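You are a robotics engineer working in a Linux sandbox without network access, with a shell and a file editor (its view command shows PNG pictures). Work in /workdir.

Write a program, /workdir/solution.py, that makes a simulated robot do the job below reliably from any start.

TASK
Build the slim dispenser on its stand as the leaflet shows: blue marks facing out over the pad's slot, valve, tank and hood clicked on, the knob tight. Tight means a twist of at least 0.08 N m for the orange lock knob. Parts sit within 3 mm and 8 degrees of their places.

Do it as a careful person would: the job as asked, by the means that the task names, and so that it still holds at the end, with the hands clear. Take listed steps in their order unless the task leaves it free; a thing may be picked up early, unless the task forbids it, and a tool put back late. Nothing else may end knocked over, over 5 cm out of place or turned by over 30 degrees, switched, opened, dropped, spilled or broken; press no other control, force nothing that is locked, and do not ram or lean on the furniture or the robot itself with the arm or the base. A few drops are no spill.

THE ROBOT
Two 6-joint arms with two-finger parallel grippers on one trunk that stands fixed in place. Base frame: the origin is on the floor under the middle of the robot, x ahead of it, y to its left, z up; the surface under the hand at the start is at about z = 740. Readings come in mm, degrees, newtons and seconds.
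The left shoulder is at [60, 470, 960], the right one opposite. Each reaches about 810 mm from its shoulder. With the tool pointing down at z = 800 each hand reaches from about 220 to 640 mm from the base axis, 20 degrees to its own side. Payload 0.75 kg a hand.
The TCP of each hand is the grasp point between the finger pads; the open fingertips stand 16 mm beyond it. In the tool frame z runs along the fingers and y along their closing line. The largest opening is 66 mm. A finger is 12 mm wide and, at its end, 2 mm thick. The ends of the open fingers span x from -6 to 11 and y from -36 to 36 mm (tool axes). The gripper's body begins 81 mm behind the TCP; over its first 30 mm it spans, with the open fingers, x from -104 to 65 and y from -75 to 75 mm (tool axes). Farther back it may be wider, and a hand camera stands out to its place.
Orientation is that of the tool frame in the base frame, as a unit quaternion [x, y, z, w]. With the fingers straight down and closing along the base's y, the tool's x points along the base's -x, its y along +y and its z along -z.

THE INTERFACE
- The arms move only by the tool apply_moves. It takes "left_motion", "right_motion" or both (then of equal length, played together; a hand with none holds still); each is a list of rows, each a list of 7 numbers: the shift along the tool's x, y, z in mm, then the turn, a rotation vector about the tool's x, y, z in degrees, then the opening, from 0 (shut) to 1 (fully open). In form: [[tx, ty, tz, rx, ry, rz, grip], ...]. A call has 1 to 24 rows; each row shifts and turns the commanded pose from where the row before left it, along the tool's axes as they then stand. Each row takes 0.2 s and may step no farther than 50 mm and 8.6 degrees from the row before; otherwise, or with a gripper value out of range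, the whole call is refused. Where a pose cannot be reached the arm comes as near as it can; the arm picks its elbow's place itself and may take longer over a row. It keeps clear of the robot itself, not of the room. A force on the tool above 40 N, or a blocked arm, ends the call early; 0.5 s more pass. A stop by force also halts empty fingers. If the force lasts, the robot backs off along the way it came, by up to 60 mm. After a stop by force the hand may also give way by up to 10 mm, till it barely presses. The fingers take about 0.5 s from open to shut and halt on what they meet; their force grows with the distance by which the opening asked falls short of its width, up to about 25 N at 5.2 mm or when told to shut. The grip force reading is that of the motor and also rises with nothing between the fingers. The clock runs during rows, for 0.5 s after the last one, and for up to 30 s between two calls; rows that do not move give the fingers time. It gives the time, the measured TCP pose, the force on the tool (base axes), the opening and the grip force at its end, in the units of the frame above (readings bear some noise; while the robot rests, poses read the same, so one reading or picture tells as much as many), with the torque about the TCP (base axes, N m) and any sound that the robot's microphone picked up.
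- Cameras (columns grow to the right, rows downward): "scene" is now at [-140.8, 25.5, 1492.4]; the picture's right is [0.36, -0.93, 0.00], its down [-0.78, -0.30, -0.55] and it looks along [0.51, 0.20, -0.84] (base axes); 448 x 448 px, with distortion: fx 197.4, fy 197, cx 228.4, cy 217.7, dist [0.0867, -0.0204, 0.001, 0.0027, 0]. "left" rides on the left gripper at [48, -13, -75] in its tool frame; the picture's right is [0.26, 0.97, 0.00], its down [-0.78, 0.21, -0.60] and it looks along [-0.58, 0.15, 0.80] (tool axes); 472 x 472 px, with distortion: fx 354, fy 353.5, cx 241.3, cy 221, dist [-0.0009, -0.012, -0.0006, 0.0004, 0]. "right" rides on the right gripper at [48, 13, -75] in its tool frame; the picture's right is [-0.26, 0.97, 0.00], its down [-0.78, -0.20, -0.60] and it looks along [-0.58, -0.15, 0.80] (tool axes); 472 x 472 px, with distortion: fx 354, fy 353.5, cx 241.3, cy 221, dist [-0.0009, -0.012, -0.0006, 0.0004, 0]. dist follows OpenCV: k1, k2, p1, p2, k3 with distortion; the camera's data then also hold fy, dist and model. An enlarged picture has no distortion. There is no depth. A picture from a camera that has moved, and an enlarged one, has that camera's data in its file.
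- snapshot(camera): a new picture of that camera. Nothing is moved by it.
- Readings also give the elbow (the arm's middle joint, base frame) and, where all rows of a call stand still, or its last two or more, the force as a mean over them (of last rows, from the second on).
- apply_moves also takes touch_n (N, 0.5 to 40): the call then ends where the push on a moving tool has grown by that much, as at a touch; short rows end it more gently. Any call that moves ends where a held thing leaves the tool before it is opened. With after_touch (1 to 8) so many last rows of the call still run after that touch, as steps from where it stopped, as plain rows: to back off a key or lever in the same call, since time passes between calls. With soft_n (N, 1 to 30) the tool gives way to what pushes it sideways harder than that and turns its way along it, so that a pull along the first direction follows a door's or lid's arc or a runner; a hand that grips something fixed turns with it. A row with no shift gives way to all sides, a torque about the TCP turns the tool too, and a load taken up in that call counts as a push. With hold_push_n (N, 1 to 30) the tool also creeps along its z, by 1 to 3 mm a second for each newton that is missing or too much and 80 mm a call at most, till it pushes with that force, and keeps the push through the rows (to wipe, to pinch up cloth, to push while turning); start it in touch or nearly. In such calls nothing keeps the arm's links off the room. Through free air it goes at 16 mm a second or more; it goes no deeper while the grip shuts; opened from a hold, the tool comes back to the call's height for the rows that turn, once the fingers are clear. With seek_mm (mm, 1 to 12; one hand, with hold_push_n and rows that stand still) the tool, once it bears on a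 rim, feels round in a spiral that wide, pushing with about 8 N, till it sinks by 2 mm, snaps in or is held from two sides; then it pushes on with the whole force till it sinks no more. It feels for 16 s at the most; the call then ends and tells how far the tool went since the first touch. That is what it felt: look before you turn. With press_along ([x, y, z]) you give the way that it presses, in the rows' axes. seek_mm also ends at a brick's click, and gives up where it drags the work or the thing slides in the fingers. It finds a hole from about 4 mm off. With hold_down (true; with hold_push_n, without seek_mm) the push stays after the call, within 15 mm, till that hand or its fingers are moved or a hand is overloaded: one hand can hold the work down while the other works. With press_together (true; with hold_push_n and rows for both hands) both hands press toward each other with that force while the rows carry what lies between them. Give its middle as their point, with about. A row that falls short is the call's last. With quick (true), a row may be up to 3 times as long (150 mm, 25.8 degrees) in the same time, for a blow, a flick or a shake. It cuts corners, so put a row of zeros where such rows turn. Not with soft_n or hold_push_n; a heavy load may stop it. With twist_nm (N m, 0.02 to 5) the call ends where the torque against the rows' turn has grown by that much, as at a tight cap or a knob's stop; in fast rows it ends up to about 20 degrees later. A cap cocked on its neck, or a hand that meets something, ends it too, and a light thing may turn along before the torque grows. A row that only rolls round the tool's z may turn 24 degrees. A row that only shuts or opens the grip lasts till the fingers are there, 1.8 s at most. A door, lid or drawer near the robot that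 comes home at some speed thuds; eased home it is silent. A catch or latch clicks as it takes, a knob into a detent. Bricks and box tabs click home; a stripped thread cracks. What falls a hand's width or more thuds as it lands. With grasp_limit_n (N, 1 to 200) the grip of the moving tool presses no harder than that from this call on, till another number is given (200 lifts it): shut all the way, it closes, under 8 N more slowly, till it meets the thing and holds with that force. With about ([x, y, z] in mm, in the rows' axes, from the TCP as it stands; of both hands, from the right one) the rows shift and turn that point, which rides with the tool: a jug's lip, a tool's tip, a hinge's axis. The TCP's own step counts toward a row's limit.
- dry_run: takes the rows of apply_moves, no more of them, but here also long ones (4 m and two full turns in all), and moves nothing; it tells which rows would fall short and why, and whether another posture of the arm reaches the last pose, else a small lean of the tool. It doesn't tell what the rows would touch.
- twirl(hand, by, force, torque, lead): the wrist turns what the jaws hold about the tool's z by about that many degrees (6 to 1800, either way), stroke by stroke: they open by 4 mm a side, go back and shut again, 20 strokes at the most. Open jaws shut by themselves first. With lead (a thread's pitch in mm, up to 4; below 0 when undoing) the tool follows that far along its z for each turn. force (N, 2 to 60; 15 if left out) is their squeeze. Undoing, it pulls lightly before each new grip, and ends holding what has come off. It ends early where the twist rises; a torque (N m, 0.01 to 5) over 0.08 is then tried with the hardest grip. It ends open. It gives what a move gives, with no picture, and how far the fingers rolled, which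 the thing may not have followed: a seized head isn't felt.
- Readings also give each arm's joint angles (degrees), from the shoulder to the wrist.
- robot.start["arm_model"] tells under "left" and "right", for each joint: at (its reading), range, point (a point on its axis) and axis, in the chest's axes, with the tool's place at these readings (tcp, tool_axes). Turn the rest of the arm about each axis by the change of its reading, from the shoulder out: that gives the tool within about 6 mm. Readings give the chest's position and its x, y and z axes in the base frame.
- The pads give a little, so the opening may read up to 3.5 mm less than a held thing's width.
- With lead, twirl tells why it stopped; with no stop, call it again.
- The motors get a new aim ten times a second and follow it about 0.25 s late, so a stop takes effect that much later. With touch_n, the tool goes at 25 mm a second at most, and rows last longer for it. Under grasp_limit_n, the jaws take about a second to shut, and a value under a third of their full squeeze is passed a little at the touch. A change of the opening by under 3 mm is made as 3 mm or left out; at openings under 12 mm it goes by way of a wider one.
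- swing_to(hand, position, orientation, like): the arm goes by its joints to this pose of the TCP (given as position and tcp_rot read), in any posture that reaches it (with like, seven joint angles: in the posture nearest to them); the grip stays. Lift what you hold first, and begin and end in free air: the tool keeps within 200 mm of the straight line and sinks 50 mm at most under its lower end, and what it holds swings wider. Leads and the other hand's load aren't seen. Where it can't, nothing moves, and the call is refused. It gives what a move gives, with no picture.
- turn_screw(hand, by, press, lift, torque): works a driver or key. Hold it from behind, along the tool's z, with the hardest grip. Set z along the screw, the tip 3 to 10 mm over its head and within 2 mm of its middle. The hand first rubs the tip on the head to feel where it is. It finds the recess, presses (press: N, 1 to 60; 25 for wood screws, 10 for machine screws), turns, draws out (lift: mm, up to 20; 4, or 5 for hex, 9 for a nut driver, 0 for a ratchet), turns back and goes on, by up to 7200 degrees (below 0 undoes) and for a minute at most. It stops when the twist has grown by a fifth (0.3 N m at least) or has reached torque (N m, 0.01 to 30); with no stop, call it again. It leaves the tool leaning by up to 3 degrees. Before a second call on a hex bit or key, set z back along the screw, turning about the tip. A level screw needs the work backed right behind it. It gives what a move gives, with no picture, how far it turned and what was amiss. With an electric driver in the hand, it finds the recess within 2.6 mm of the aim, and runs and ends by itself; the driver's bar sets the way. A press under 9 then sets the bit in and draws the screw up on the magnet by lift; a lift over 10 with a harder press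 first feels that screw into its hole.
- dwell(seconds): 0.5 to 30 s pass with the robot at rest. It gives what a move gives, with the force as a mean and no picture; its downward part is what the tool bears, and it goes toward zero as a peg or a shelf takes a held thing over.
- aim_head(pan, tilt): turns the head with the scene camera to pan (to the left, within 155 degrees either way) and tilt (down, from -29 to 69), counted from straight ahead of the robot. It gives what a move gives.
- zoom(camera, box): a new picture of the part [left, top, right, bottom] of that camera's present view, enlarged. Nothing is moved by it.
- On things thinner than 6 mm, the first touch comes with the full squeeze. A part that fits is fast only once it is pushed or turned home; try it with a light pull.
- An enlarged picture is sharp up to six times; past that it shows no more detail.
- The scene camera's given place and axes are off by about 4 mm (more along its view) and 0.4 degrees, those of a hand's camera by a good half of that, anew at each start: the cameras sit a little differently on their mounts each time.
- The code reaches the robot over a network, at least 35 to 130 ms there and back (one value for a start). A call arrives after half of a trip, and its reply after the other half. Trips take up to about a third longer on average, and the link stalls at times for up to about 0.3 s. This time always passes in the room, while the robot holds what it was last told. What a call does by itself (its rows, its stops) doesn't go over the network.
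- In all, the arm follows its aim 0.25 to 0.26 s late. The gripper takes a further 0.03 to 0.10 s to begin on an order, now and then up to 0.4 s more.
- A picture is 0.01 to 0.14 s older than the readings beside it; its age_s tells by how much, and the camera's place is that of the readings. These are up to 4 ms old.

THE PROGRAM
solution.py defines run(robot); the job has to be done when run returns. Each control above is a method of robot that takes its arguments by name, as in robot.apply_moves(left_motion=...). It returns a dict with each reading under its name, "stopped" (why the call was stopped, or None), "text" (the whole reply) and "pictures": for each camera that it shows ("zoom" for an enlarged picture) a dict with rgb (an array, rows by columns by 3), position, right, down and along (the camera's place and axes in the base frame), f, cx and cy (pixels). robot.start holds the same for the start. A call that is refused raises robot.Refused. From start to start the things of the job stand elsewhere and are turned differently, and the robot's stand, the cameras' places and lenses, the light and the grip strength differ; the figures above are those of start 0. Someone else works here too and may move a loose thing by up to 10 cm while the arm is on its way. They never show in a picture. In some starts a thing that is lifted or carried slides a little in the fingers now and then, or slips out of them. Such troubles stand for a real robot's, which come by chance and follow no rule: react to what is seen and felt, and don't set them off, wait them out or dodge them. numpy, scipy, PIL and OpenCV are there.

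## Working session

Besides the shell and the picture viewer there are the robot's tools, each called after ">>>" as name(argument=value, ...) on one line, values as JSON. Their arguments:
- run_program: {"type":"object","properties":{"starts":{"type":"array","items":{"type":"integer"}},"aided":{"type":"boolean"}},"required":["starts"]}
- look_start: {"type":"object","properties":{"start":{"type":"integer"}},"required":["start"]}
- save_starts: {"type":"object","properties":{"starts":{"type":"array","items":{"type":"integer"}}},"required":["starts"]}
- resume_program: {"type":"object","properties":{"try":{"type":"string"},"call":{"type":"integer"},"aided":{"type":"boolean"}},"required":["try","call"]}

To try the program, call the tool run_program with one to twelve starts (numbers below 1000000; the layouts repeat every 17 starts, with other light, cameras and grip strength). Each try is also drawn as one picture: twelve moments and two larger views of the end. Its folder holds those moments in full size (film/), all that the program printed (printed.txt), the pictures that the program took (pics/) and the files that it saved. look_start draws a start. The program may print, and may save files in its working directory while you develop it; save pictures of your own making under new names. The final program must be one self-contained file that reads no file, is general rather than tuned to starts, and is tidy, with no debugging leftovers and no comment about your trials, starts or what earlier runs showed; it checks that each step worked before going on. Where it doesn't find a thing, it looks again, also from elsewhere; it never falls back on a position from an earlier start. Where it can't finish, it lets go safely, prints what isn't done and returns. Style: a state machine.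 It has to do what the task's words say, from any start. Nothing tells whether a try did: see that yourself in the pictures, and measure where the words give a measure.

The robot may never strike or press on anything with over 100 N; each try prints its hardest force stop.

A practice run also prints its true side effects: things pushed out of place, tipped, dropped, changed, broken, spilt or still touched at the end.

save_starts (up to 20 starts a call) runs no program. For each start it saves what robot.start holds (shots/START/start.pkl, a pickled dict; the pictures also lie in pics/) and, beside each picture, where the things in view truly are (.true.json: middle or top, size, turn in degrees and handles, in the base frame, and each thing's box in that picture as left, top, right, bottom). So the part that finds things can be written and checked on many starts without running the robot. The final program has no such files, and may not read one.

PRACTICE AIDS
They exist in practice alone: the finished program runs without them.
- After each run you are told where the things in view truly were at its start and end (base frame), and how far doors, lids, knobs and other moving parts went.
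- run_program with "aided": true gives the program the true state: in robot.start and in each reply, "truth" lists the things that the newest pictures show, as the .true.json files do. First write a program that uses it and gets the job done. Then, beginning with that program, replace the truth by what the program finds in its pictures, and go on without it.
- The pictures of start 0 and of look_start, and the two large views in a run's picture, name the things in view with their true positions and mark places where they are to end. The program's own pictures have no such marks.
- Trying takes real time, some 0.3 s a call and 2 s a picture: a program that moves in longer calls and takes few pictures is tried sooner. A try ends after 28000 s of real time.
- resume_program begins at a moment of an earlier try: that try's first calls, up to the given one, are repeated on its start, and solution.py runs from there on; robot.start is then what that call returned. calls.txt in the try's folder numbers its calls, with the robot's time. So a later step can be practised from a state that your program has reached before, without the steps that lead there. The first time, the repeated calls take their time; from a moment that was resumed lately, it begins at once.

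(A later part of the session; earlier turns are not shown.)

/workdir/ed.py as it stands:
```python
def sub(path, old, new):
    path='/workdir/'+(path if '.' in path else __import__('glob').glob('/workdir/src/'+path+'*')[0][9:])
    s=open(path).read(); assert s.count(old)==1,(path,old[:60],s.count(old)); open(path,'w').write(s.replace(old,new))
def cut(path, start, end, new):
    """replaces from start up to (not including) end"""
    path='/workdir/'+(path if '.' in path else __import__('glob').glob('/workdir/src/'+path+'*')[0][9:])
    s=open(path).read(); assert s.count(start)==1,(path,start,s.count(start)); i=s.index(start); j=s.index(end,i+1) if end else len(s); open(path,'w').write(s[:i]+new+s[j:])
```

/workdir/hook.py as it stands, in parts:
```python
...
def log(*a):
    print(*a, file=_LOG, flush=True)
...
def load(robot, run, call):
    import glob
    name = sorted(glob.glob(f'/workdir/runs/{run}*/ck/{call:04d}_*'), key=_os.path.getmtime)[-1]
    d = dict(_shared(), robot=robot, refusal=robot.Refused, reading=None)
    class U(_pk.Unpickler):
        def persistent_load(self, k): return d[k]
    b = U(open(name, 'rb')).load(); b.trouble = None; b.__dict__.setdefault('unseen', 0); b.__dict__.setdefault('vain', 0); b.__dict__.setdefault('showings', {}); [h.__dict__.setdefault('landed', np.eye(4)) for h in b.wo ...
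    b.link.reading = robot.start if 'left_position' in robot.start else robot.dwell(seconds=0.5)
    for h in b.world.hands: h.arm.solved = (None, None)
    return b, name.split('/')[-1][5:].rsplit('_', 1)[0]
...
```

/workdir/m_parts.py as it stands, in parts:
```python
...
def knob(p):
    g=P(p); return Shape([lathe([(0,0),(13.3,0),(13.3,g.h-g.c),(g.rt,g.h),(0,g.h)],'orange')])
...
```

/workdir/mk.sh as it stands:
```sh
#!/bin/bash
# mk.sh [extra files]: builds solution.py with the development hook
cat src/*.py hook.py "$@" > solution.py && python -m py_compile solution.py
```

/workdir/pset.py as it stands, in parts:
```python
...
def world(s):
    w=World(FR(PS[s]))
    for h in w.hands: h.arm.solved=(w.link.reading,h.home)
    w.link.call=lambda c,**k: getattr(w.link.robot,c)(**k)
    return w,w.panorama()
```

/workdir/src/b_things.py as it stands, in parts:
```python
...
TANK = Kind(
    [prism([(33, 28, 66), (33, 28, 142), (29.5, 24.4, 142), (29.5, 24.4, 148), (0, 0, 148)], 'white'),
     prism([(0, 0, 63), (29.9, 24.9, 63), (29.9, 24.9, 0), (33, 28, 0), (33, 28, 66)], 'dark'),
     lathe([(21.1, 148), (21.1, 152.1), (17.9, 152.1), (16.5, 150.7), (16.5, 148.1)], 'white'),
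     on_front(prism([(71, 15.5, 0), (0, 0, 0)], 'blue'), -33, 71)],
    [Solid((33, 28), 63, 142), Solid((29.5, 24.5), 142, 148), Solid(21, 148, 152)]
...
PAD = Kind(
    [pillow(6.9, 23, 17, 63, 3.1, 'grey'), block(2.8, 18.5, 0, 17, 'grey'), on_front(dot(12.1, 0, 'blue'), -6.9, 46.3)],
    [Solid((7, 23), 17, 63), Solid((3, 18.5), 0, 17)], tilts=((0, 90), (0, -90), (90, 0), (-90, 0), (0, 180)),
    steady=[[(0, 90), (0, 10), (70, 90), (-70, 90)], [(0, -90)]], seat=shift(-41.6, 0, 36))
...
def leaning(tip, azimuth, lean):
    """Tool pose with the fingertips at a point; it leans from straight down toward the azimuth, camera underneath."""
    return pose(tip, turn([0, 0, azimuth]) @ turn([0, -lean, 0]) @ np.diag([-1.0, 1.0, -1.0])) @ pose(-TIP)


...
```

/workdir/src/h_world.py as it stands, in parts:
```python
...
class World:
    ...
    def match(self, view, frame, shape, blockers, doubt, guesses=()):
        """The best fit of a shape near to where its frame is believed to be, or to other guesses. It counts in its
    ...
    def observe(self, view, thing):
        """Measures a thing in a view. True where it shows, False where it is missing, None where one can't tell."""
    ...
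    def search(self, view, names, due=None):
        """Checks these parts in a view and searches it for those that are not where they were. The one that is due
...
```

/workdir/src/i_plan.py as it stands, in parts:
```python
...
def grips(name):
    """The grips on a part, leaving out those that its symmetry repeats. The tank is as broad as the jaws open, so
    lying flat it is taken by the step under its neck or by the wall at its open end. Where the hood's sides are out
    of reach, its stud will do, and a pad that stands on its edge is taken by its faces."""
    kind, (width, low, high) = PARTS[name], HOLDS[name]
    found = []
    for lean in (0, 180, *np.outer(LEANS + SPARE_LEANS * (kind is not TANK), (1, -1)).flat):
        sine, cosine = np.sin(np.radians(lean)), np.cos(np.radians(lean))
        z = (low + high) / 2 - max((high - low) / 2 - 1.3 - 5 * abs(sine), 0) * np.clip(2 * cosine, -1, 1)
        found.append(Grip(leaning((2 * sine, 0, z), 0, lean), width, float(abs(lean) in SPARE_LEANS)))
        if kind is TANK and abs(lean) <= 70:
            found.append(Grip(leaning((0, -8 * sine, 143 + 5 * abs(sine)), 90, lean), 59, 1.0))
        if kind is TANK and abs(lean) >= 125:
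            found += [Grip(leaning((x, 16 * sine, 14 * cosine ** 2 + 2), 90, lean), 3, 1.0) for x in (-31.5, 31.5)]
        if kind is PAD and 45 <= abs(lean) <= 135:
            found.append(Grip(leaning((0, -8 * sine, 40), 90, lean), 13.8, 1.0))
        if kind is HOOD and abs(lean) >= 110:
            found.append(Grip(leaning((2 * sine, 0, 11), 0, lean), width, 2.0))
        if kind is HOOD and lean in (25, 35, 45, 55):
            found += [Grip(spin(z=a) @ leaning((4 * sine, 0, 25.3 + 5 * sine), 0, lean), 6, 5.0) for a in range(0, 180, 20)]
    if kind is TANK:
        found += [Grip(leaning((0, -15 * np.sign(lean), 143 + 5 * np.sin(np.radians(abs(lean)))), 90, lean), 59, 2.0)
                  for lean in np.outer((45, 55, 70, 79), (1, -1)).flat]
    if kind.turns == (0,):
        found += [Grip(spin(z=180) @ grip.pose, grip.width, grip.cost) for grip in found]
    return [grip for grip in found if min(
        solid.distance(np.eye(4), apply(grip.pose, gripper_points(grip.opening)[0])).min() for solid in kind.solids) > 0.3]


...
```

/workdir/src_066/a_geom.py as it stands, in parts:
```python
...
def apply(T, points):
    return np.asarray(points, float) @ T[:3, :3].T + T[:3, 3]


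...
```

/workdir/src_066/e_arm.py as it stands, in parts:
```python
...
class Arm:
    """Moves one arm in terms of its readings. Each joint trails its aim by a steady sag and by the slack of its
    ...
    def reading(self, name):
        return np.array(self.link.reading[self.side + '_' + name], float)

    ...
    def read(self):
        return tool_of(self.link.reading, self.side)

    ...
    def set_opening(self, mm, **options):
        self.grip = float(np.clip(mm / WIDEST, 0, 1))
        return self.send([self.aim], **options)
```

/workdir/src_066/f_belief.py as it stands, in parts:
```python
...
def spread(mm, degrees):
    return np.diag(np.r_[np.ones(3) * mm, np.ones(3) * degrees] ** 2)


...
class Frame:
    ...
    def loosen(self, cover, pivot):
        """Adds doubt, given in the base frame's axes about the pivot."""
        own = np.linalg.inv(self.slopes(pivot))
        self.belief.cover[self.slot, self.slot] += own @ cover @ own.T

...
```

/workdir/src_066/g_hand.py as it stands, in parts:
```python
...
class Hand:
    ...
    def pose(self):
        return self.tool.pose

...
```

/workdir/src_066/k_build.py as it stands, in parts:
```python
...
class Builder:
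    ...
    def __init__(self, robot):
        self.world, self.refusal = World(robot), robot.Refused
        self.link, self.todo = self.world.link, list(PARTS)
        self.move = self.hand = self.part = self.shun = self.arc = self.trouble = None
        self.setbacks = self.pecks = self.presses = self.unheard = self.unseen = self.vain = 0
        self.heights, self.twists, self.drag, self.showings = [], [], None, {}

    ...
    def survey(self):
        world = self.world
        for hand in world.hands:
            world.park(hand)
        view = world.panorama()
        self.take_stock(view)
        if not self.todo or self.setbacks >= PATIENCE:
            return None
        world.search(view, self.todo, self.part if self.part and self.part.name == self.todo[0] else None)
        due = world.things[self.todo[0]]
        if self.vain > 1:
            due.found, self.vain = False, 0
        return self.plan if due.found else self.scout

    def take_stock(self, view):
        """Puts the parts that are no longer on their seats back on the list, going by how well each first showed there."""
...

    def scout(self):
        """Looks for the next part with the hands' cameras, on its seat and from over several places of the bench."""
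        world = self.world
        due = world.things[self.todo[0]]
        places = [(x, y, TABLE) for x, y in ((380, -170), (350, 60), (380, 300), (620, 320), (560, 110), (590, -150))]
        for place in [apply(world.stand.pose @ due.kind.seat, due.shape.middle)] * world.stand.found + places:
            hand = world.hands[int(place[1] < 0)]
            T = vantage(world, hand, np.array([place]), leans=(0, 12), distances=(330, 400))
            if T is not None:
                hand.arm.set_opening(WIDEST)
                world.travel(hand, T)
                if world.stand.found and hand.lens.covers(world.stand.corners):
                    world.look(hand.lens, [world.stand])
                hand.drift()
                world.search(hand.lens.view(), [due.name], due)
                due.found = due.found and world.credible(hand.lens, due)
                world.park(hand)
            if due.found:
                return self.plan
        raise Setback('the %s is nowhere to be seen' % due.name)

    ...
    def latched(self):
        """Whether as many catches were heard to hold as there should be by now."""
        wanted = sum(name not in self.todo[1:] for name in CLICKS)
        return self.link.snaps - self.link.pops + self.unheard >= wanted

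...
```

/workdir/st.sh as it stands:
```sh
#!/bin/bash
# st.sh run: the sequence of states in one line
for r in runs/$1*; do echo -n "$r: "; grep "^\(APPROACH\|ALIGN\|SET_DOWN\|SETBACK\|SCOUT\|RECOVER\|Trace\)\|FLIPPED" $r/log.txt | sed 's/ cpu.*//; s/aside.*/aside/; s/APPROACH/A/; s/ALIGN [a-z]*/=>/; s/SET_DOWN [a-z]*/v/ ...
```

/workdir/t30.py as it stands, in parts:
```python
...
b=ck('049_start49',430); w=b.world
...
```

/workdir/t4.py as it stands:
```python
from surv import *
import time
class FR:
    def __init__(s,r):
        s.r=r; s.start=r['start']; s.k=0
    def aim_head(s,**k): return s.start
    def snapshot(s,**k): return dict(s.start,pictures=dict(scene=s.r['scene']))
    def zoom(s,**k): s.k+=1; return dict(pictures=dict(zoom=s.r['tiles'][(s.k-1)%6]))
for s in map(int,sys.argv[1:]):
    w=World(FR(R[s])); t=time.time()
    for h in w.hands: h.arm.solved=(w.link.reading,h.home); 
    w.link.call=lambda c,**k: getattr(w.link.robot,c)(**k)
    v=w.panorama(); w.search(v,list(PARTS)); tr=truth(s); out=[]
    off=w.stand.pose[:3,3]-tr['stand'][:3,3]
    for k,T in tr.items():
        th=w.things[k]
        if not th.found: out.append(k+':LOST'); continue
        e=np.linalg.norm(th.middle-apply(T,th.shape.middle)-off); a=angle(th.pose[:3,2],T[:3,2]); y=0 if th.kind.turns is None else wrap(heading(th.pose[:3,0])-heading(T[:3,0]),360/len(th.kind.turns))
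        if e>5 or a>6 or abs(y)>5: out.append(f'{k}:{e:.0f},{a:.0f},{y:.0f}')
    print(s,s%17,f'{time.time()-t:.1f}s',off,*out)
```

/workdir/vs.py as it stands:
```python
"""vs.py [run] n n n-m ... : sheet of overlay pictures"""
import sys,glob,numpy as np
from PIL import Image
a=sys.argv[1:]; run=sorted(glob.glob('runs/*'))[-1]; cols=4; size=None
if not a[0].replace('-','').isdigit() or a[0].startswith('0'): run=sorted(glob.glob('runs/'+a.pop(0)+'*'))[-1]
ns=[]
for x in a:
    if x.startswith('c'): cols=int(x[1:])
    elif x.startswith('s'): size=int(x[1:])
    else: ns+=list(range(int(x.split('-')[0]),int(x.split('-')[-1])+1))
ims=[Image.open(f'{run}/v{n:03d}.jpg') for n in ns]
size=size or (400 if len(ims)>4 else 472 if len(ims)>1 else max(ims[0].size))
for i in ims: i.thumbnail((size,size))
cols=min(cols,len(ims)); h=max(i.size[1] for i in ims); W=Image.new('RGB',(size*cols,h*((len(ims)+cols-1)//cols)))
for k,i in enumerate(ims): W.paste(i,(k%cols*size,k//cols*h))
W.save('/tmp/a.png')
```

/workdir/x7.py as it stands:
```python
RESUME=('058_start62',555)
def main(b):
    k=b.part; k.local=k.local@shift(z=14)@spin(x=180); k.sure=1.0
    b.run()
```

```bash
cd /workdir && cat > e1.py <<'E'
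from ed import *
sub('k', """        self.take_stock(view)
        if not self.todo or""", """        self.take_stock(view)
        if not self.todo and self.rechecks < 2:
            self.recheck(view)
        if not self.todo or""")
sub('k', """    def scout(self):""", '''    def recheck(self, view):
        """Puts back on the list what the last steps may have upset: the loose pad, and the catches under the knob."""
        pad, self.rechecks = self.world.things['pad'], self.rechecks + 1
        pad.loosen(spread(0.1, 3.0), pad.pose[:3, 3])
        self.world.observe(view, pad)
        astray = np.linalg.norm(pad.middle - apply(self.world.stand.pose @ PAD.seat, PAD.shape.middle))
        self.todo = ['pad'] if astray > 2 else [] if self.latched() else ['knob']

    def scout(self):''')
sub('k', "self.unseen = self.vain = 0", "self.unseen = self.vain = self.rechecks = 0")
sub('hook.py', "b.__dict__.setdefault('vain', 0);", "b.__dict__.setdefault('vain', 0); b.__dict__.setdefault('rechecks', 0);")
E
python e1.py; ls runs/065_start83/ck | grep survey_.pkl; ./st.sh 066_start102 | cut -c1-900; awk '/^APPROACH tank/{f=1} f' runs/066_start102/log.txt | head -60 | cut -c1-170
```

```text
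0818_survey_.pkl
r0818_survey_.pkl
runs/066_start102: A nozzle L 24 25 0.0;=> L 23.8 25 0.0;A pump L 28 25 0.1;=> L 28.0 25 0.0;A valve R 22 35 0.6;=> R 21.9 35 0.5;A tank L 59 20 13.6 aside;SETBACK the fingers missed the tank;RECOVER;A tank L 59 20 13.6 aside;SETBACK the fingers missed the tank;RECOVER;A tank L 59 20 15.1 aside;SETBACK the fingers missed the tank;RECOVER;A tank L 59 20 16.4 aside;SETBACK the fingers missed the tank;RECOVER;A tank L 59 20 16.7 aside;SETBACK the fingers missed the tank;RECOVER;A tank L 59 35 14.3 aside;v L 59.7 35 9.8 aside;A tank L 56 25 0.3;=> L 56.7 25 0.0;A pad L 46 55 3.5;=> L 46.2 55 1.1;A strainer L 40.6 25 0.0;=> L 41.2 26 0.0;A hood L 56 25 1.0;SETBACK the hood slipped;RECOVER;A hood L 56 15 3.9;=> L 56.3 15 0.6;A knob L 26.6 25 0.0;SETBACK the knob is not where it was;RECOVER;A knob L 26.6 25 0.1;=> L 27.1 25 0.0;
APPROACH tank left 59 20 13.6 aside[-50. 260.   0.] cpu49 #192
  t225 l1 at[ 292.4  468.6 1051.1] lag[ 1.2  0.2  4.2  0.9 -0.   0.3] F[0.4 0.  0. ] w65.9    
  t227 l8 at[266.5 333.2 869.2] lag[-1.8  0.8 -3.7  0.8  0.8 -0.2] F[0.5 0.5 1. ] w65.9    
      72 True tank s=0.86 p=1.00 v=1.00 d=[ 0.5 -0.7 -1.3 -0.2  0.  -0.2]  at[355.7 385.3 768.1]
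GRASP cpu49 #195
  t229 l4 at[280.7 340.7 824.5] lag[-3.7  4.9 -4.3  0.7  0.9  0.4] F[ 1.3 -1.   1.1] w65.9    
      73 True tank s=0.85 p=0.99 v=1.00 d=[-0.6 -0.1 -0.3  0.   0.1 -0.1]  at[355.5 385.3 768.1]
  t231 l6 at[284.2 346.1 804.7] lag[-3.9  5.  -4.8  0.6  1.   0.4] F[-0.1 -0.3  1.3] w65.9    
      74 True tank s=0.83 p=0.91 v=1.00 d=[ 0.   0.1  0.1 -0.  -0.   0.1]  at[355.5 385.3 768.1]
  t233 l3 at[287.6 348.  793.9] lag[-4.1  5.1 -4.7  0.7  1.   0.6] F[ 1.  -0.5  1.4] w65.9    
      75 True tank s=0.82 p=0.91 v=1.00 d=[-0.  -0.5  0.2 -0.   0.  -0.1]  at[355.7 385.  768.1]
  t234 l1 at[287.6 349.  790.7] lag[-3.3  4.6 -4.2  0.6  0.9  0.5] F[-1.2 -1.3  2. ] w65.9    
  t235 l1 at[289.8 347.6 791.7] lag[ 0.2  1.4 -2.4  0.4  0.5  0.4] F[-1.7  1.3  0.3] w65.9    
  t236 l1 at[289.4 348.  792.1] lag[-0.9 -0.5 -1.8  0.3  0.4 -0. ] F[-0.1  1.1 -0.9] w65.9    
  t237 l1 at[289.6 347.6 792.3] lag[-1.1 -0.1 -2.   0.3  0.3 -0.2] F[0.6 0.5 0. ] w65.1  {'grasp_limit_n': 200}  
SETBACK the fingers missed the tank
RECOVER cpu50 #205
  t238 l1 at[289.2 347.7 792.3] lag[-0.7 -0.2 -2.   0.3  0.1 -0.3] F[ 0.6  0.9 -1.7] w65.9    
  t240 l6 at[271.4 337.7 847.6] lag[ 0.3 -2.9  2.4 -0.5  0.2 -0.6] F[ 0.  -0.5 -2.3] w65.9    
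SURVEY cpu50 #207
  t242 l9 at[ 290.1  467.3 1047.3] lag[ 1.9 -0.7  6.6  0.4 -0.4 -0.4] F[-0.5 -0.9 -1.1] w65.9    
   TRUE  body(355, 383, 768, 90)
      76 True valve s=0.79 p=0.95 v=1.00 d=[-0.1  0.1 -0.2 -0.  -0.   0. ]  seat[-0.3  0.1 -0.2] [-0. -0.  0.]
      76 True pump s=0.59 p=0.89 v=0.65 d=[-0.   0.2  0.1  0.1 -0.  -0. ]  seat[-0.9 -0.2 -0.2] [-0.5  0.1 -0. ]
      76 None nozzle  seat[ 0.1 -0.4 -0.5] [ 0.1 -0.4 -0. ]
      76 True tank s=0.76 p=0.96 v=1.00 d=[ 0.3  0.5  0.2 -0.  -0.2 -0.5]  at[355.7 385.5 768.2]
      76 True hood s=0.89 p=1.00 v=1.00 d=[ 0.1  0.  -0.1 -0.1  0.2 -0. ]  at[441.2 265.3 757. ]
      76 True pad s=0.93 p=1.00 v=0.77 d=[ 0.1 -0.  -0.   0.  -0.   0. ]  at[437.6 -53.8 775.6]
      76 True strainer s=0.88 p=1.00 v=1.00 d=[ 0.   0.  -0.1 -0.1  0.1 -0.9]  at[295.8 138.2 758.5]
      76 True knob s=0.82 p=1.00 v=1.00 d=[-0.   0.   0.  -0.  -0.  -0.4]  at[503.  159.1 747. ]
PLAN cpu53 #214
APPROACH tank left 59 20 13.6 aside[-50.  260.    0.1] cpu56 #214
  t249 l1 at[ 290.4  467.  1049.3] lag[ 1.6 -0.4  4.6  0.7 -0.1 -0.2] F[-0.2  0.4 -1.2] w65.9    
  t251 l8 at[267.6 332.8 868.1] lag[-4.3  1.3 -3.3  0.7  0.7 -0. ] F[-0.8 -0.1  1.2] w65.9    
      77 True tank s=0.85 p=1.00 v=1.00 d=[ 0.8  0.  -0.1  0.  -0.  -0.8]  at[356.4 385.5 768.2]
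GRASP cpu56 #217
  t253 l4 at[279.1 341.5 825.3] lag[-4.4  5.4 -4.3  0.5  1.   0.3] F[ 0.7 -0.4  1.6] w65.9    
      78 True tank s=0.85 p=0.95 v=1.00 d=[-0.3  0.3 -0.3 -0.   0.   0.2]  at[356.3 385.6 768.2]
  t255 l6 at[283.8 347.4 804.9] lag[-4.2  5.2 -5.1  0.9  1.   0.3] F[-0.1 -1.2  2. ] w65.9    
      79 True tank s=0.83 p=0.94 v=1.00 d=[ 0.2 -0.1  0.3  0.  -0.1 -0. ]  at[356.4 385.5 768.2]
  t257 l3 at[286.9 350.  793. ] lag[-3.4  4.4 -4.2  0.8  0.8  0.2] F[-0.2  0.2  1.2] w65.9    
      80 True tank s=0.83 p=0.88 v=0.99 d=[-0.3 -0.1 -0.2 -0.1  0.2  0. ]  at[356.3 385.5 768.2]
  t258 l1 at[290.4 348.3 792.2] lag[ 0.   1.2 -2.8  0.6  0.5  0. ] F[-1.7  0.1  0. ] w65.9    
  t259 l1 at[290.4 348.5 792.4] lag[-1.5 -0.5 -1.3  0.5  0.5 -0.5] F[-0.5  2.4  0.3] w65.9    
  t259 l1 at[289.2 349.2 792. ] lag[-0.6 -1.4  0.5  0.2  0.  -0.5] F[ 0.1  0.4 -2.5] w65.9    
  t261 l1 at[288.8 349.2 792.4] lag[-0.2 -1.4  0.1 -0.1  0.1 -0.3] F[0.  0.2 0.3] w61.9  {'grasp_limit_n': 200}  
SETBACK the fingers missed the tank
RECOVER cpu57 #227
  t262 l1 at[289.3 348.8 792.5] lag[-0.7 -1.   0.  -0.1  0.2 -0.2] F[-0.7  0.9 -0.3] w65.9    
  t263 l6 at[270.4 339.4 847.5] lag[ 0.6 -3.4  3.  -0.2  0.2 -0.4] F[-0.6  0.  -1.7] w65.9    
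SURVEY cpu57 #229
  t266 l9 at[ 290.   467.1 1047.9] lag[ 1.6 -1.   6.2  0.4 -0.4 -0.1] F[-0.3  0.4 -1.6] w65.9    
   TRUE  body(355, 384, 768, 90)
      81 True valve s=0.80 p=0.95 v=1.00 d=[-0.1  0.  -0.2  0.  -0.   0. ]  seat[-0.3  0.  -0.3] [ 0. -0.  0.]
      81 True pump s=0.59 p=0.89 v=0.65 d=[-0.   0.1  0.   0.1 -0.   0. ]  seat[-0.9 -0.1 -0.2] [-0.5  0.1 -0. ]
      81 None nozzle  seat[ 0.1 -0.4 -0.5] [ 0.1 -0.4 -0. ]
      81 True tank s=0.75 p=0.96 v=1.00 d=[-0.1  0.5  0.2 -0.1 -0.2 -0.5]  at[356.1 385.9 768.3]
      81 True hood s=0.89 p=1.00 v=1.00 d=[ 0.1  0.  -0.1 -0.1  0.2 -0. ]  at[441.1 265.2 756.9]
      81 True pad s=0.92 p=1.00 v=0.77 d=[ 0.1 -0.  -0.1  0.1 -0.   0. ]  at[437.6 -53.9 775.6]
      81 True strainer s=0.88 p=1.00 v=1.00 d=[ 0.   0.  -0.1 -0.1  0.1 -0.5]  at[295.8 138.1 758.5]
```

```bash
cd /workdir && python vs.py 066_start102 73 74 75 80 c4 s400; cat > t62.py <<'E'
import glob,re,sys
for f in sorted(glob.glob('runs/06[4-9]_start*/log.txt')+glob.glob('runs/058_start*/log.txt')):
    L=open(f).read().split('\n'); cur=None; out=[]
    for l in L:
        m=re.match(r'APPROACH tank (\w+) 59 (\d+)',l)
        if l.startswith('APPROACH'): cur=m
        if cur and 'grasp_limit_n' in l: out.append(cur.group(2)+':'+re.search(r' w([\d.]+)',l).group(1)); cur=None
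    if out: print(f[5:-8],*out,end=' | ')
E
python t62.py
```

```text
058_start57 20:58.5 | 058_start58 20:61.8 20:61.8 20:58.2 | 058_start59 35:58.5 | 058_start60 35:58.2 | 058_start61 35:58.3 | 058_start62 35:58.1 | 058_start64 35:58.1 | 058_start65 20:58.6 | 058_start66 35:58.1 | 058_start67 35:58.0 | 058_start68 20:58.3 | 064_start69 35:58.4 | 064_start70 35:58.1 | 064_start71 20:61.6 20:58.4 | 064_start72 35:58.1 | 064_start73 35:58.1 | 064_start74 20:61.6 20:58.5 | 064_start75 20:58.3 | 064_start76 20:61.9 35:58.5 35:61.6 35:58.2 | 064_start77 35:58.4 | 064_start78 35:58.3 | 064_start79 35:58.0 | 064_start80 35:58.2 | 065_start82 20:58.5 | 065_start83 35:58.1 | 065_start84 35:58.1 | 065_start85 20:62.1 20:61.8 35:58.2 | 065_start86 35:58.2 20:58.5 | 065_start87 35:58.1 | 065_start88 20:61.9 20:61.9 20:58.2 20:58.4 | 065_start89 35:58.2 | 065_start90 35:58.1 | 065_start91 20:58.5 | 065_start93 20:58.5 | 066_start101 20:58.5 | 066_start102 20:65.1 20:61.9 20:61.7 20:61.7 20:61.7 35:58.2 | 066_start103 35:58.2 | 066_start110 35:62.1 35:62.1 35:58.7 | 066_start92 20:58.2 | 066_start94 35:58.2 | 066_start95 30:58.5 | 066_start96 35:58.1 | 066_start97 35:58.4 | 066_start98 35:58.2 | 066_start99 20:58.3 | 
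```

View /tmp/a.png

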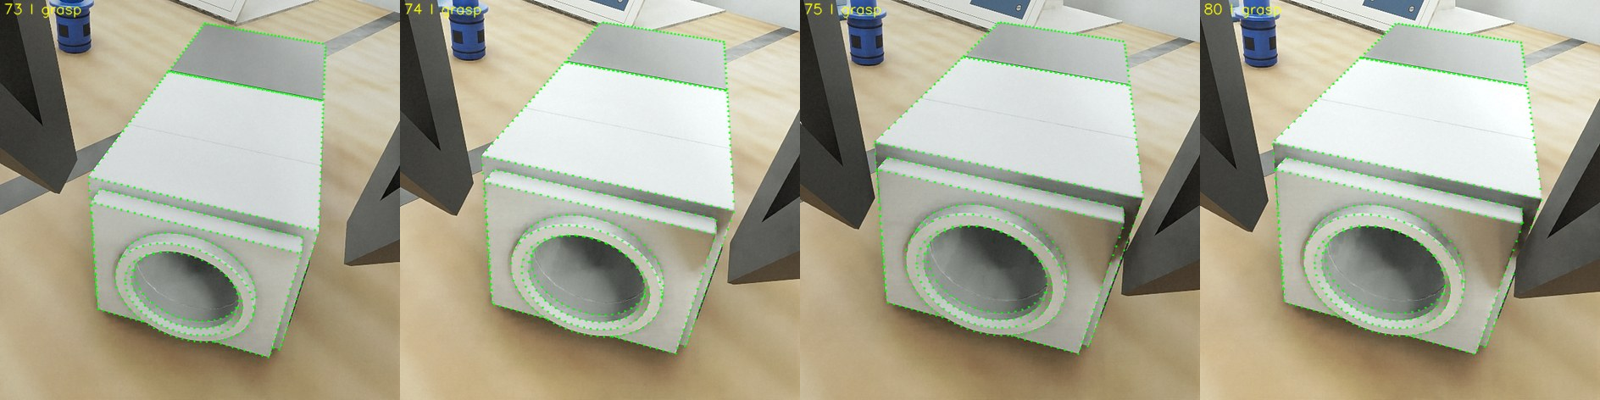

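```bash
cd /workdir && cat src/e_arm.py
```

```text
# --------------------------------------------------------------------------- moving an arm

STIFFNESS = np.array([1.5, 3.8, 3.2, 0.5, 1.0, 0.3])        # N m per degree
JITTER = np.diag([0.45, 0.45, 0.45, 0.2, 0.2, 0.2]) ** 2    # the error that each move brings anew


class Setback(Exception):
    """A step did not work out; the state machine decides how to go on."""


def nudged(T, twist):
    return pose(T[:3, 3] + twist[:3], turn(twist[3:]) @ T[:3, :3])


def twist_between(A, B):
    return np.r_[B[:3, 3] - A[:3, 3], turn_of(B @ inv(A))]


def line(A, B, mm=35.0, degrees=7.0):
    far, turned = gap(A, B)
    n = int(max(1, np.ceil(far / mm), np.ceil(turned / degrees)))
    return [blend(A, B, (i + 1) / n) for i in range(n)]


class Link:
    """The robot with its newest reading. A catch snaps as it takes and pops as it lets go; both are counted."""

    def __init__(self, robot):
        self.robot, self.reading, self.snaps, self.pops = robot, robot.start, 0, 0

    def call(self, control, **arguments):
        self.reading = getattr(self.robot, control)(**arguments)
        for row in self.reading['text'].split('\n'):
            if row.startswith('heard'):
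                self.snaps, self.pops = self.snaps + row.count('snap'), self.pops + row.count('pop')
        return self.reading

    def snapshot(self, camera):
        return self.robot.snapshot(camera=camera)['pictures'][camera]

    def zoom(self, camera, box):
        return self.robot.zoom(camera=camera, box=[int(round(v)) for v in box])['pictures']['zoom']


class Arm:
    """Moves one arm in terms of its readings. Each joint trails its aim by a steady sag and by the slack of its
    friction, on the side that it last came from; both are learnt as it goes, while the tool touches nothing."""

    def __init__(self, link, side):
        self.link, self.side = link, side
        self.chain = Chain(link.robot.start['arm_model'][side], chest_of(link.robot.start))
        self.aim, self.solved = self.read, (None, None)
        self.sag, self.scale, self.ways = np.zeros(6), np.ones(6), np.zeros(6)
        self.cover = np.diag(np.r_[np.full(6, 0.4), np.full(6, 0.2)] ** 2)
        self.grip, self.touching = min(self.width / WIDEST, 1.0), False

    def reading(self, name):
        return np.array(self.link.reading[self.side + '_' + name], float)

    @property
    def read(self):
        return tool_of(self.link.reading, self.side)

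    @property
    def width(self):
        return float(self.reading('grip_width'))

    @property
    def force(self):
        return self.reading('wrist_force')

    @property
    def q(self):
        if self.solved[0] is not self.link.reading:
            q = self.chain.solve(self.read)
            self.solved = self.link.reading, self.reading('joint angles')[TURNING] if np.isnan(q).any() else q
        return self.solved[1]

    def friction(self, q):
        """Degrees by which each moving joint usually trails its aim; the shoulder's share grows with its load."""
        wrist = apply(self.chain.tool(q), self.chain.wrist) - self.chain.shoulder
        return np.array([0.26, 0.1 + 0.0015 * np.hypot(wrist[0], wrist[1]), 0.42, 0.15, 0.1, 0.15])

    def lead(self, q, ways):
        return self.sag + self.scale * self.friction(q) * ways

    def aim_for(self, q, lead):
        return nudged(self.chain.tool(q), self.chain.jacobian(q) @ lead)

    def learn(self, moved):
        J = self.chain.jacobian(self.q)
        slopes = np.c_[J, J * self.friction(self.q) * self.ways]
        self.cover += np.diag(np.r_[np.full(6, min(0.035 + 0.012 * moved, 0.4)), np.full(6, 0.01)] ** 2)
        gain = self.cover @ slopes.T @ np.linalg.inv(slopes @ self.cover @ slopes.T + JITTER)
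        step = gain @ (twist_between(self.read, self.aim) - J @ self.lead(self.q, self.ways))
        self.sag, self.scale = self.sag + step[:6], np.clip(self.scale + step[6:], 0.5, 1.8)
        self.cover -= gain @ slopes @ self.cover

    def send(self, aims, **options):
        """Plays the poses as rows. Returns why the robot ended early, or None."""
        poses = []
        for T in aims:
            poses += line(poses[-1] if poses else self.aim, T, 49.0, 8.5)
        for first in range(0, len(poses), 24):
            rows = []
            for T in poses[first:first + 24]:
                step = inv(self.aim) @ T
                rows.append([*map(float, step[:3, 3]), *map(float, turn_of(step)), float(self.grip)])
                self.aim = T
            reply = self.link.call('apply_moves', **{self.side + '_motion': rows}, **options)
            trouble = reply['stopped'] or next((l for l in reply['text'].split('\n') if 'out of reach' in l), None)
            if trouble:
                self.aim, self.sag, self.ways = self.read, np.zeros(6), np.zeros(6)
                self.cover[:6, :6] += np.eye(6) * 0.5 ** 2
                return trouble
        return None

    def follow(self, postures, **options):
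        """Takes the joints through the postures."""
        start = last = self.q
        aims = []
        for q in postures:
            self.ways = np.where(np.abs(q - last) > 0.005, np.sign(q - last), self.ways)
            aims.append(self.aim_for(q, self.lead(q, self.ways)))
            last = q
        trouble = self.send(aims, **options)
        if not trouble and not self.touching:
            self.learn(np.abs(self.q - start)[:3].sum() + 0.2 * np.abs(self.q - start)[3:].sum())
        return trouble

    def creep(self, point, step, mm):
        """Moves a point of the tool by a small step. The aim is only shifted, as that is far more exact than turning
        it; the shift is the one that works out best once each joint has taken up its slack."""
        J, band = self.chain.jacobian(self.q), self.scale * self.friction(self.q)
        effect = (lever(self.read[:3, :3] @ point) @ J)[:3] * np.array([[1], [1], [0.4]])
        doubt = (0.12 * band) ** 2 * (effect ** 2).sum(0)
        grid = np.array(list(product(np.linspace(-1, 1, 13), repeat=3)))
        best = step
        for reach in (24, 8, 2.5, 0.8, 0.2):
            shifts = best + reach * grid
            taut = self.ways + shifts @ np.linalg.inv(J)[:, :3].T / band
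            ways = np.clip(taut, -1, 1)
            miss = ((taut - ways) * band) @ effect.T - step * (1, 1, 0.4)
            chosen = np.argmin((miss ** 2).sum(1) + (ways - self.ways) ** 2 @ doubt + 1e-3 * (shifts ** 2).sum(1))
            best = shifts[chosen]
        self.ways = ways[chosen]
        rows = int(np.linalg.norm(step) / mm) + 1
        return self.send([pose(best * (i + 1) / rows) @ self.aim for i in range(rows)])

    def push(self, force, shifted, rows=4):
        """Builds up a force (N, base frame) so far from where the tool is, by giving each joint the deflection that it takes."""
        torque = np.degrees(self.chain.jacobian(self.q)[:3].T @ force) / 1000
        self.ways, self.touching = np.clip(torque / (0.3 * STIFFNESS * self.friction(self.q)), -1, 1), True
        aim = pose(shifted) @ self.aim_for(self.q, self.lead(self.q, self.ways) + torque / STIFFNESS)
        return self.send([blend(self.aim, aim, (i + 1) / rows) for i in range(rows)])

    def sweep(self, q_from, q_to, mm=35.0):
        """Postures along the straight way in joint space, a row apart."""
        probe = [self.chain.tool(q_from + s * (q_to - q_from)) for s in np.linspace(0, 1, 9)]
        steps = np.array([gap(a, b) for a, b in zip(probe, probe[1:])]).max(0) * 8
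        n = int(max(1, np.ceil(steps[0] / mm), np.ceil(steps[1] / 7.0)))
        return list(np.linspace(q_from, q_to, n + 1)[1:])

    def set_opening(self, mm, **options):
        self.grip = float(np.clip(mm / WIDEST, 0, 1))
        return self.send([self.aim], **options)
```

```bash
cd /workdir && cat > e1.py <<'E'
from ed import *
sub('i', "leaning((0, -8 * sine, 143 + 5 * abs(sine)), 90, lean), 59, 1.0)", "leaning((0, -8 * sine, 143 + abs(lean) / 12), 90, lean), 59, 1.0)")
sub('i', "143 + 5 * np.sin(np.radians(abs(lean)))), 90, lean)", "143 + abs(lean) / 12), 90, lean)")
E
python e1.py; cat > x8.py <<'E'

# ---- drop injection (practice only)
DROP_P = dict(nozzle=.4, pump=.4, valve=.4, tank=.5, pad=.6, strainer=.5, hood=.5, knob=.5)
_D = dict(rng=None, due={}, at=None, held=None, busy=False)
_send = Arm.send
def _s(self, aims, **options):
    b = _B[0]
    if _D['rng'] is None:
        _D['rng'] = np.random.default_rng(int(abs(self.read[:3, 3]).sum() * 1000))
        _D['due'] = {n: _D['rng'].random() < p for n, p in DROP_P.items()}
    hand = next(h for h in b.world.hands if h.arm is self)
    if _D['busy'] or not hand.held or b.now not in ('lift', 'carry', 'align'):
        if not any(h.held for h in b.world.hands): _D['held'] = None
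        return _send(self, aims, **options)
    t = b.link.reading['t']
    if _D['held'] is not hand.held:
        _D['held'], _D['at'] = hand.held, t + _D['rng'].uniform(1, 11)
        if hand.held.kind is TANK and not b.move.seats and _D['rng'].random() < .5: _D['at'] = 1e9
    k = int((_D['at'] - t) / 0.2)
    if not _D['due'][hand.held.name] or k >= len(aims): return _send(self, aims, **options)
    _D['busy'], _D['due'][hand.held.name] = True, False
    if k > 0: _send(self, aims[:k], **options)
    log('INJECT', hand.held.name, b.now, hand.held.middle); _SB.append('DROP ' + hand.held.name)
    self.set_opening(hand.held_width + 16); self.set_opening(0)
    _D['busy'] = False
    return None
Arm.send = _s
E
echo "RESUME=('065_start83',818)" > x7.py; ./mk.sh x7.py; python t6.py 0 1 2 7 8 10 12 13 | cut -c1-250
```

```text
{'nozzle': 38, 'pump': 38, 'valve': 38, 'tank': 112, 'pad': 128, 'strainer': 38, 'hood': 89, 'knob': 38}
0 | 3s | tank 13.5 [[-50, 260]]l59(20,-70)+l56(25,25) | pad 3.3 []l46(55,55)
1 | 5s | tank 12.0 [[10, 120]]l59(-35,55)+l56(55,55) | hood 9.0 [[-140, 15]]l56(15,15)+r56(45,45)
2 | 3s | tank 8.5 [[40, 155]]l59(-35,55)+l56(35,35)
7 | 3s | tank 6.3 []r59(-20,70)
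8 | 4s | tank NONE | pad 3.3 []l46(55,55)
10 | 4s | nozz NONE | tank 13.2 [[20, 265]]l3(35,35)+r59(45,-45)
12 | 8s | tank 14.9 [[-110, 36]]l3(35,35)+r59(-20,70) | pad 11.4 [[-171, -92]]r46(25,15)+l46(-20,70)
13 | 6s | tank 14.2 [[-36, 244]]l3(45,45)+r59(35,-55) | hood 5.8 [[-110, 120]]l56(25,25)+r56(35,35)
```

>>> resume_program(try="065_start83", call=818, aided=true)

```text
start 83: the program ran to its end; ended at 1133 s after 46 calls; force stops 0; side effects: none; picture: runs/067_start83/film.png
truly, at the start (base frame, mm): white nozzle middle [420.0, -96.0, 760.0], turned 105.0 degrees; blue pump middle [375.0, -150.0, 784.0], turned -90.0 degrees; grey push pad middle [485.0, -105.0, 775.0], turned -90.0 degrees; yellow strainer middle [370.0, 196.0, 758.0], turned -91.0 degrees; red valve middle [375.0, -200.0, 776.0], turned -90.0 degrees; dispenser tank body middle [332.0, 41.0, 768.0], turned 60.0 degrees; tank hood middle [663.0, 275.0, 757.0], turned 18.0 degrees; orange lock knob middle [453.0, 245.0, 747.0], turned -69.0 degrees; dispenser leaflet middle [668.0, -1.0, 873.0], turned -86.0 degrees
truly, at the end (base frame, mm): grey push pad middle [429.0, 40.0, 807.0], turned -90.0 degrees; yellow strainer middle [471.0, 41.0, 919.0], turned -159.0 degrees; dispenser tank body middle [470.0, 40.0, 852.0], turned -91.0 degrees; tank hood middle [470.0, 40.0, 935.0], turned 89.0 degrees; orange lock knob middle [470.0, 40.0, 950.0], turned -15.0 degrees; blue cartridge middle [450.0, 520.0, 772.0], turned -90.0 degrees
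truly, parts that move: light switch rocker turns from -7 (shut) to 7 (open) degrees: 7 at the start, 7 to 7 on the way, 7 at the end
The dispenser is built.
snaps 6 pops 3 unheard 0 twists [0.09, 0.1, 0.13, 0.14, 0.12, 0.16] strokes 22 6
```

```bash
cd /workdir && ./mk.sh x8.py
```

```text
(no output)
```

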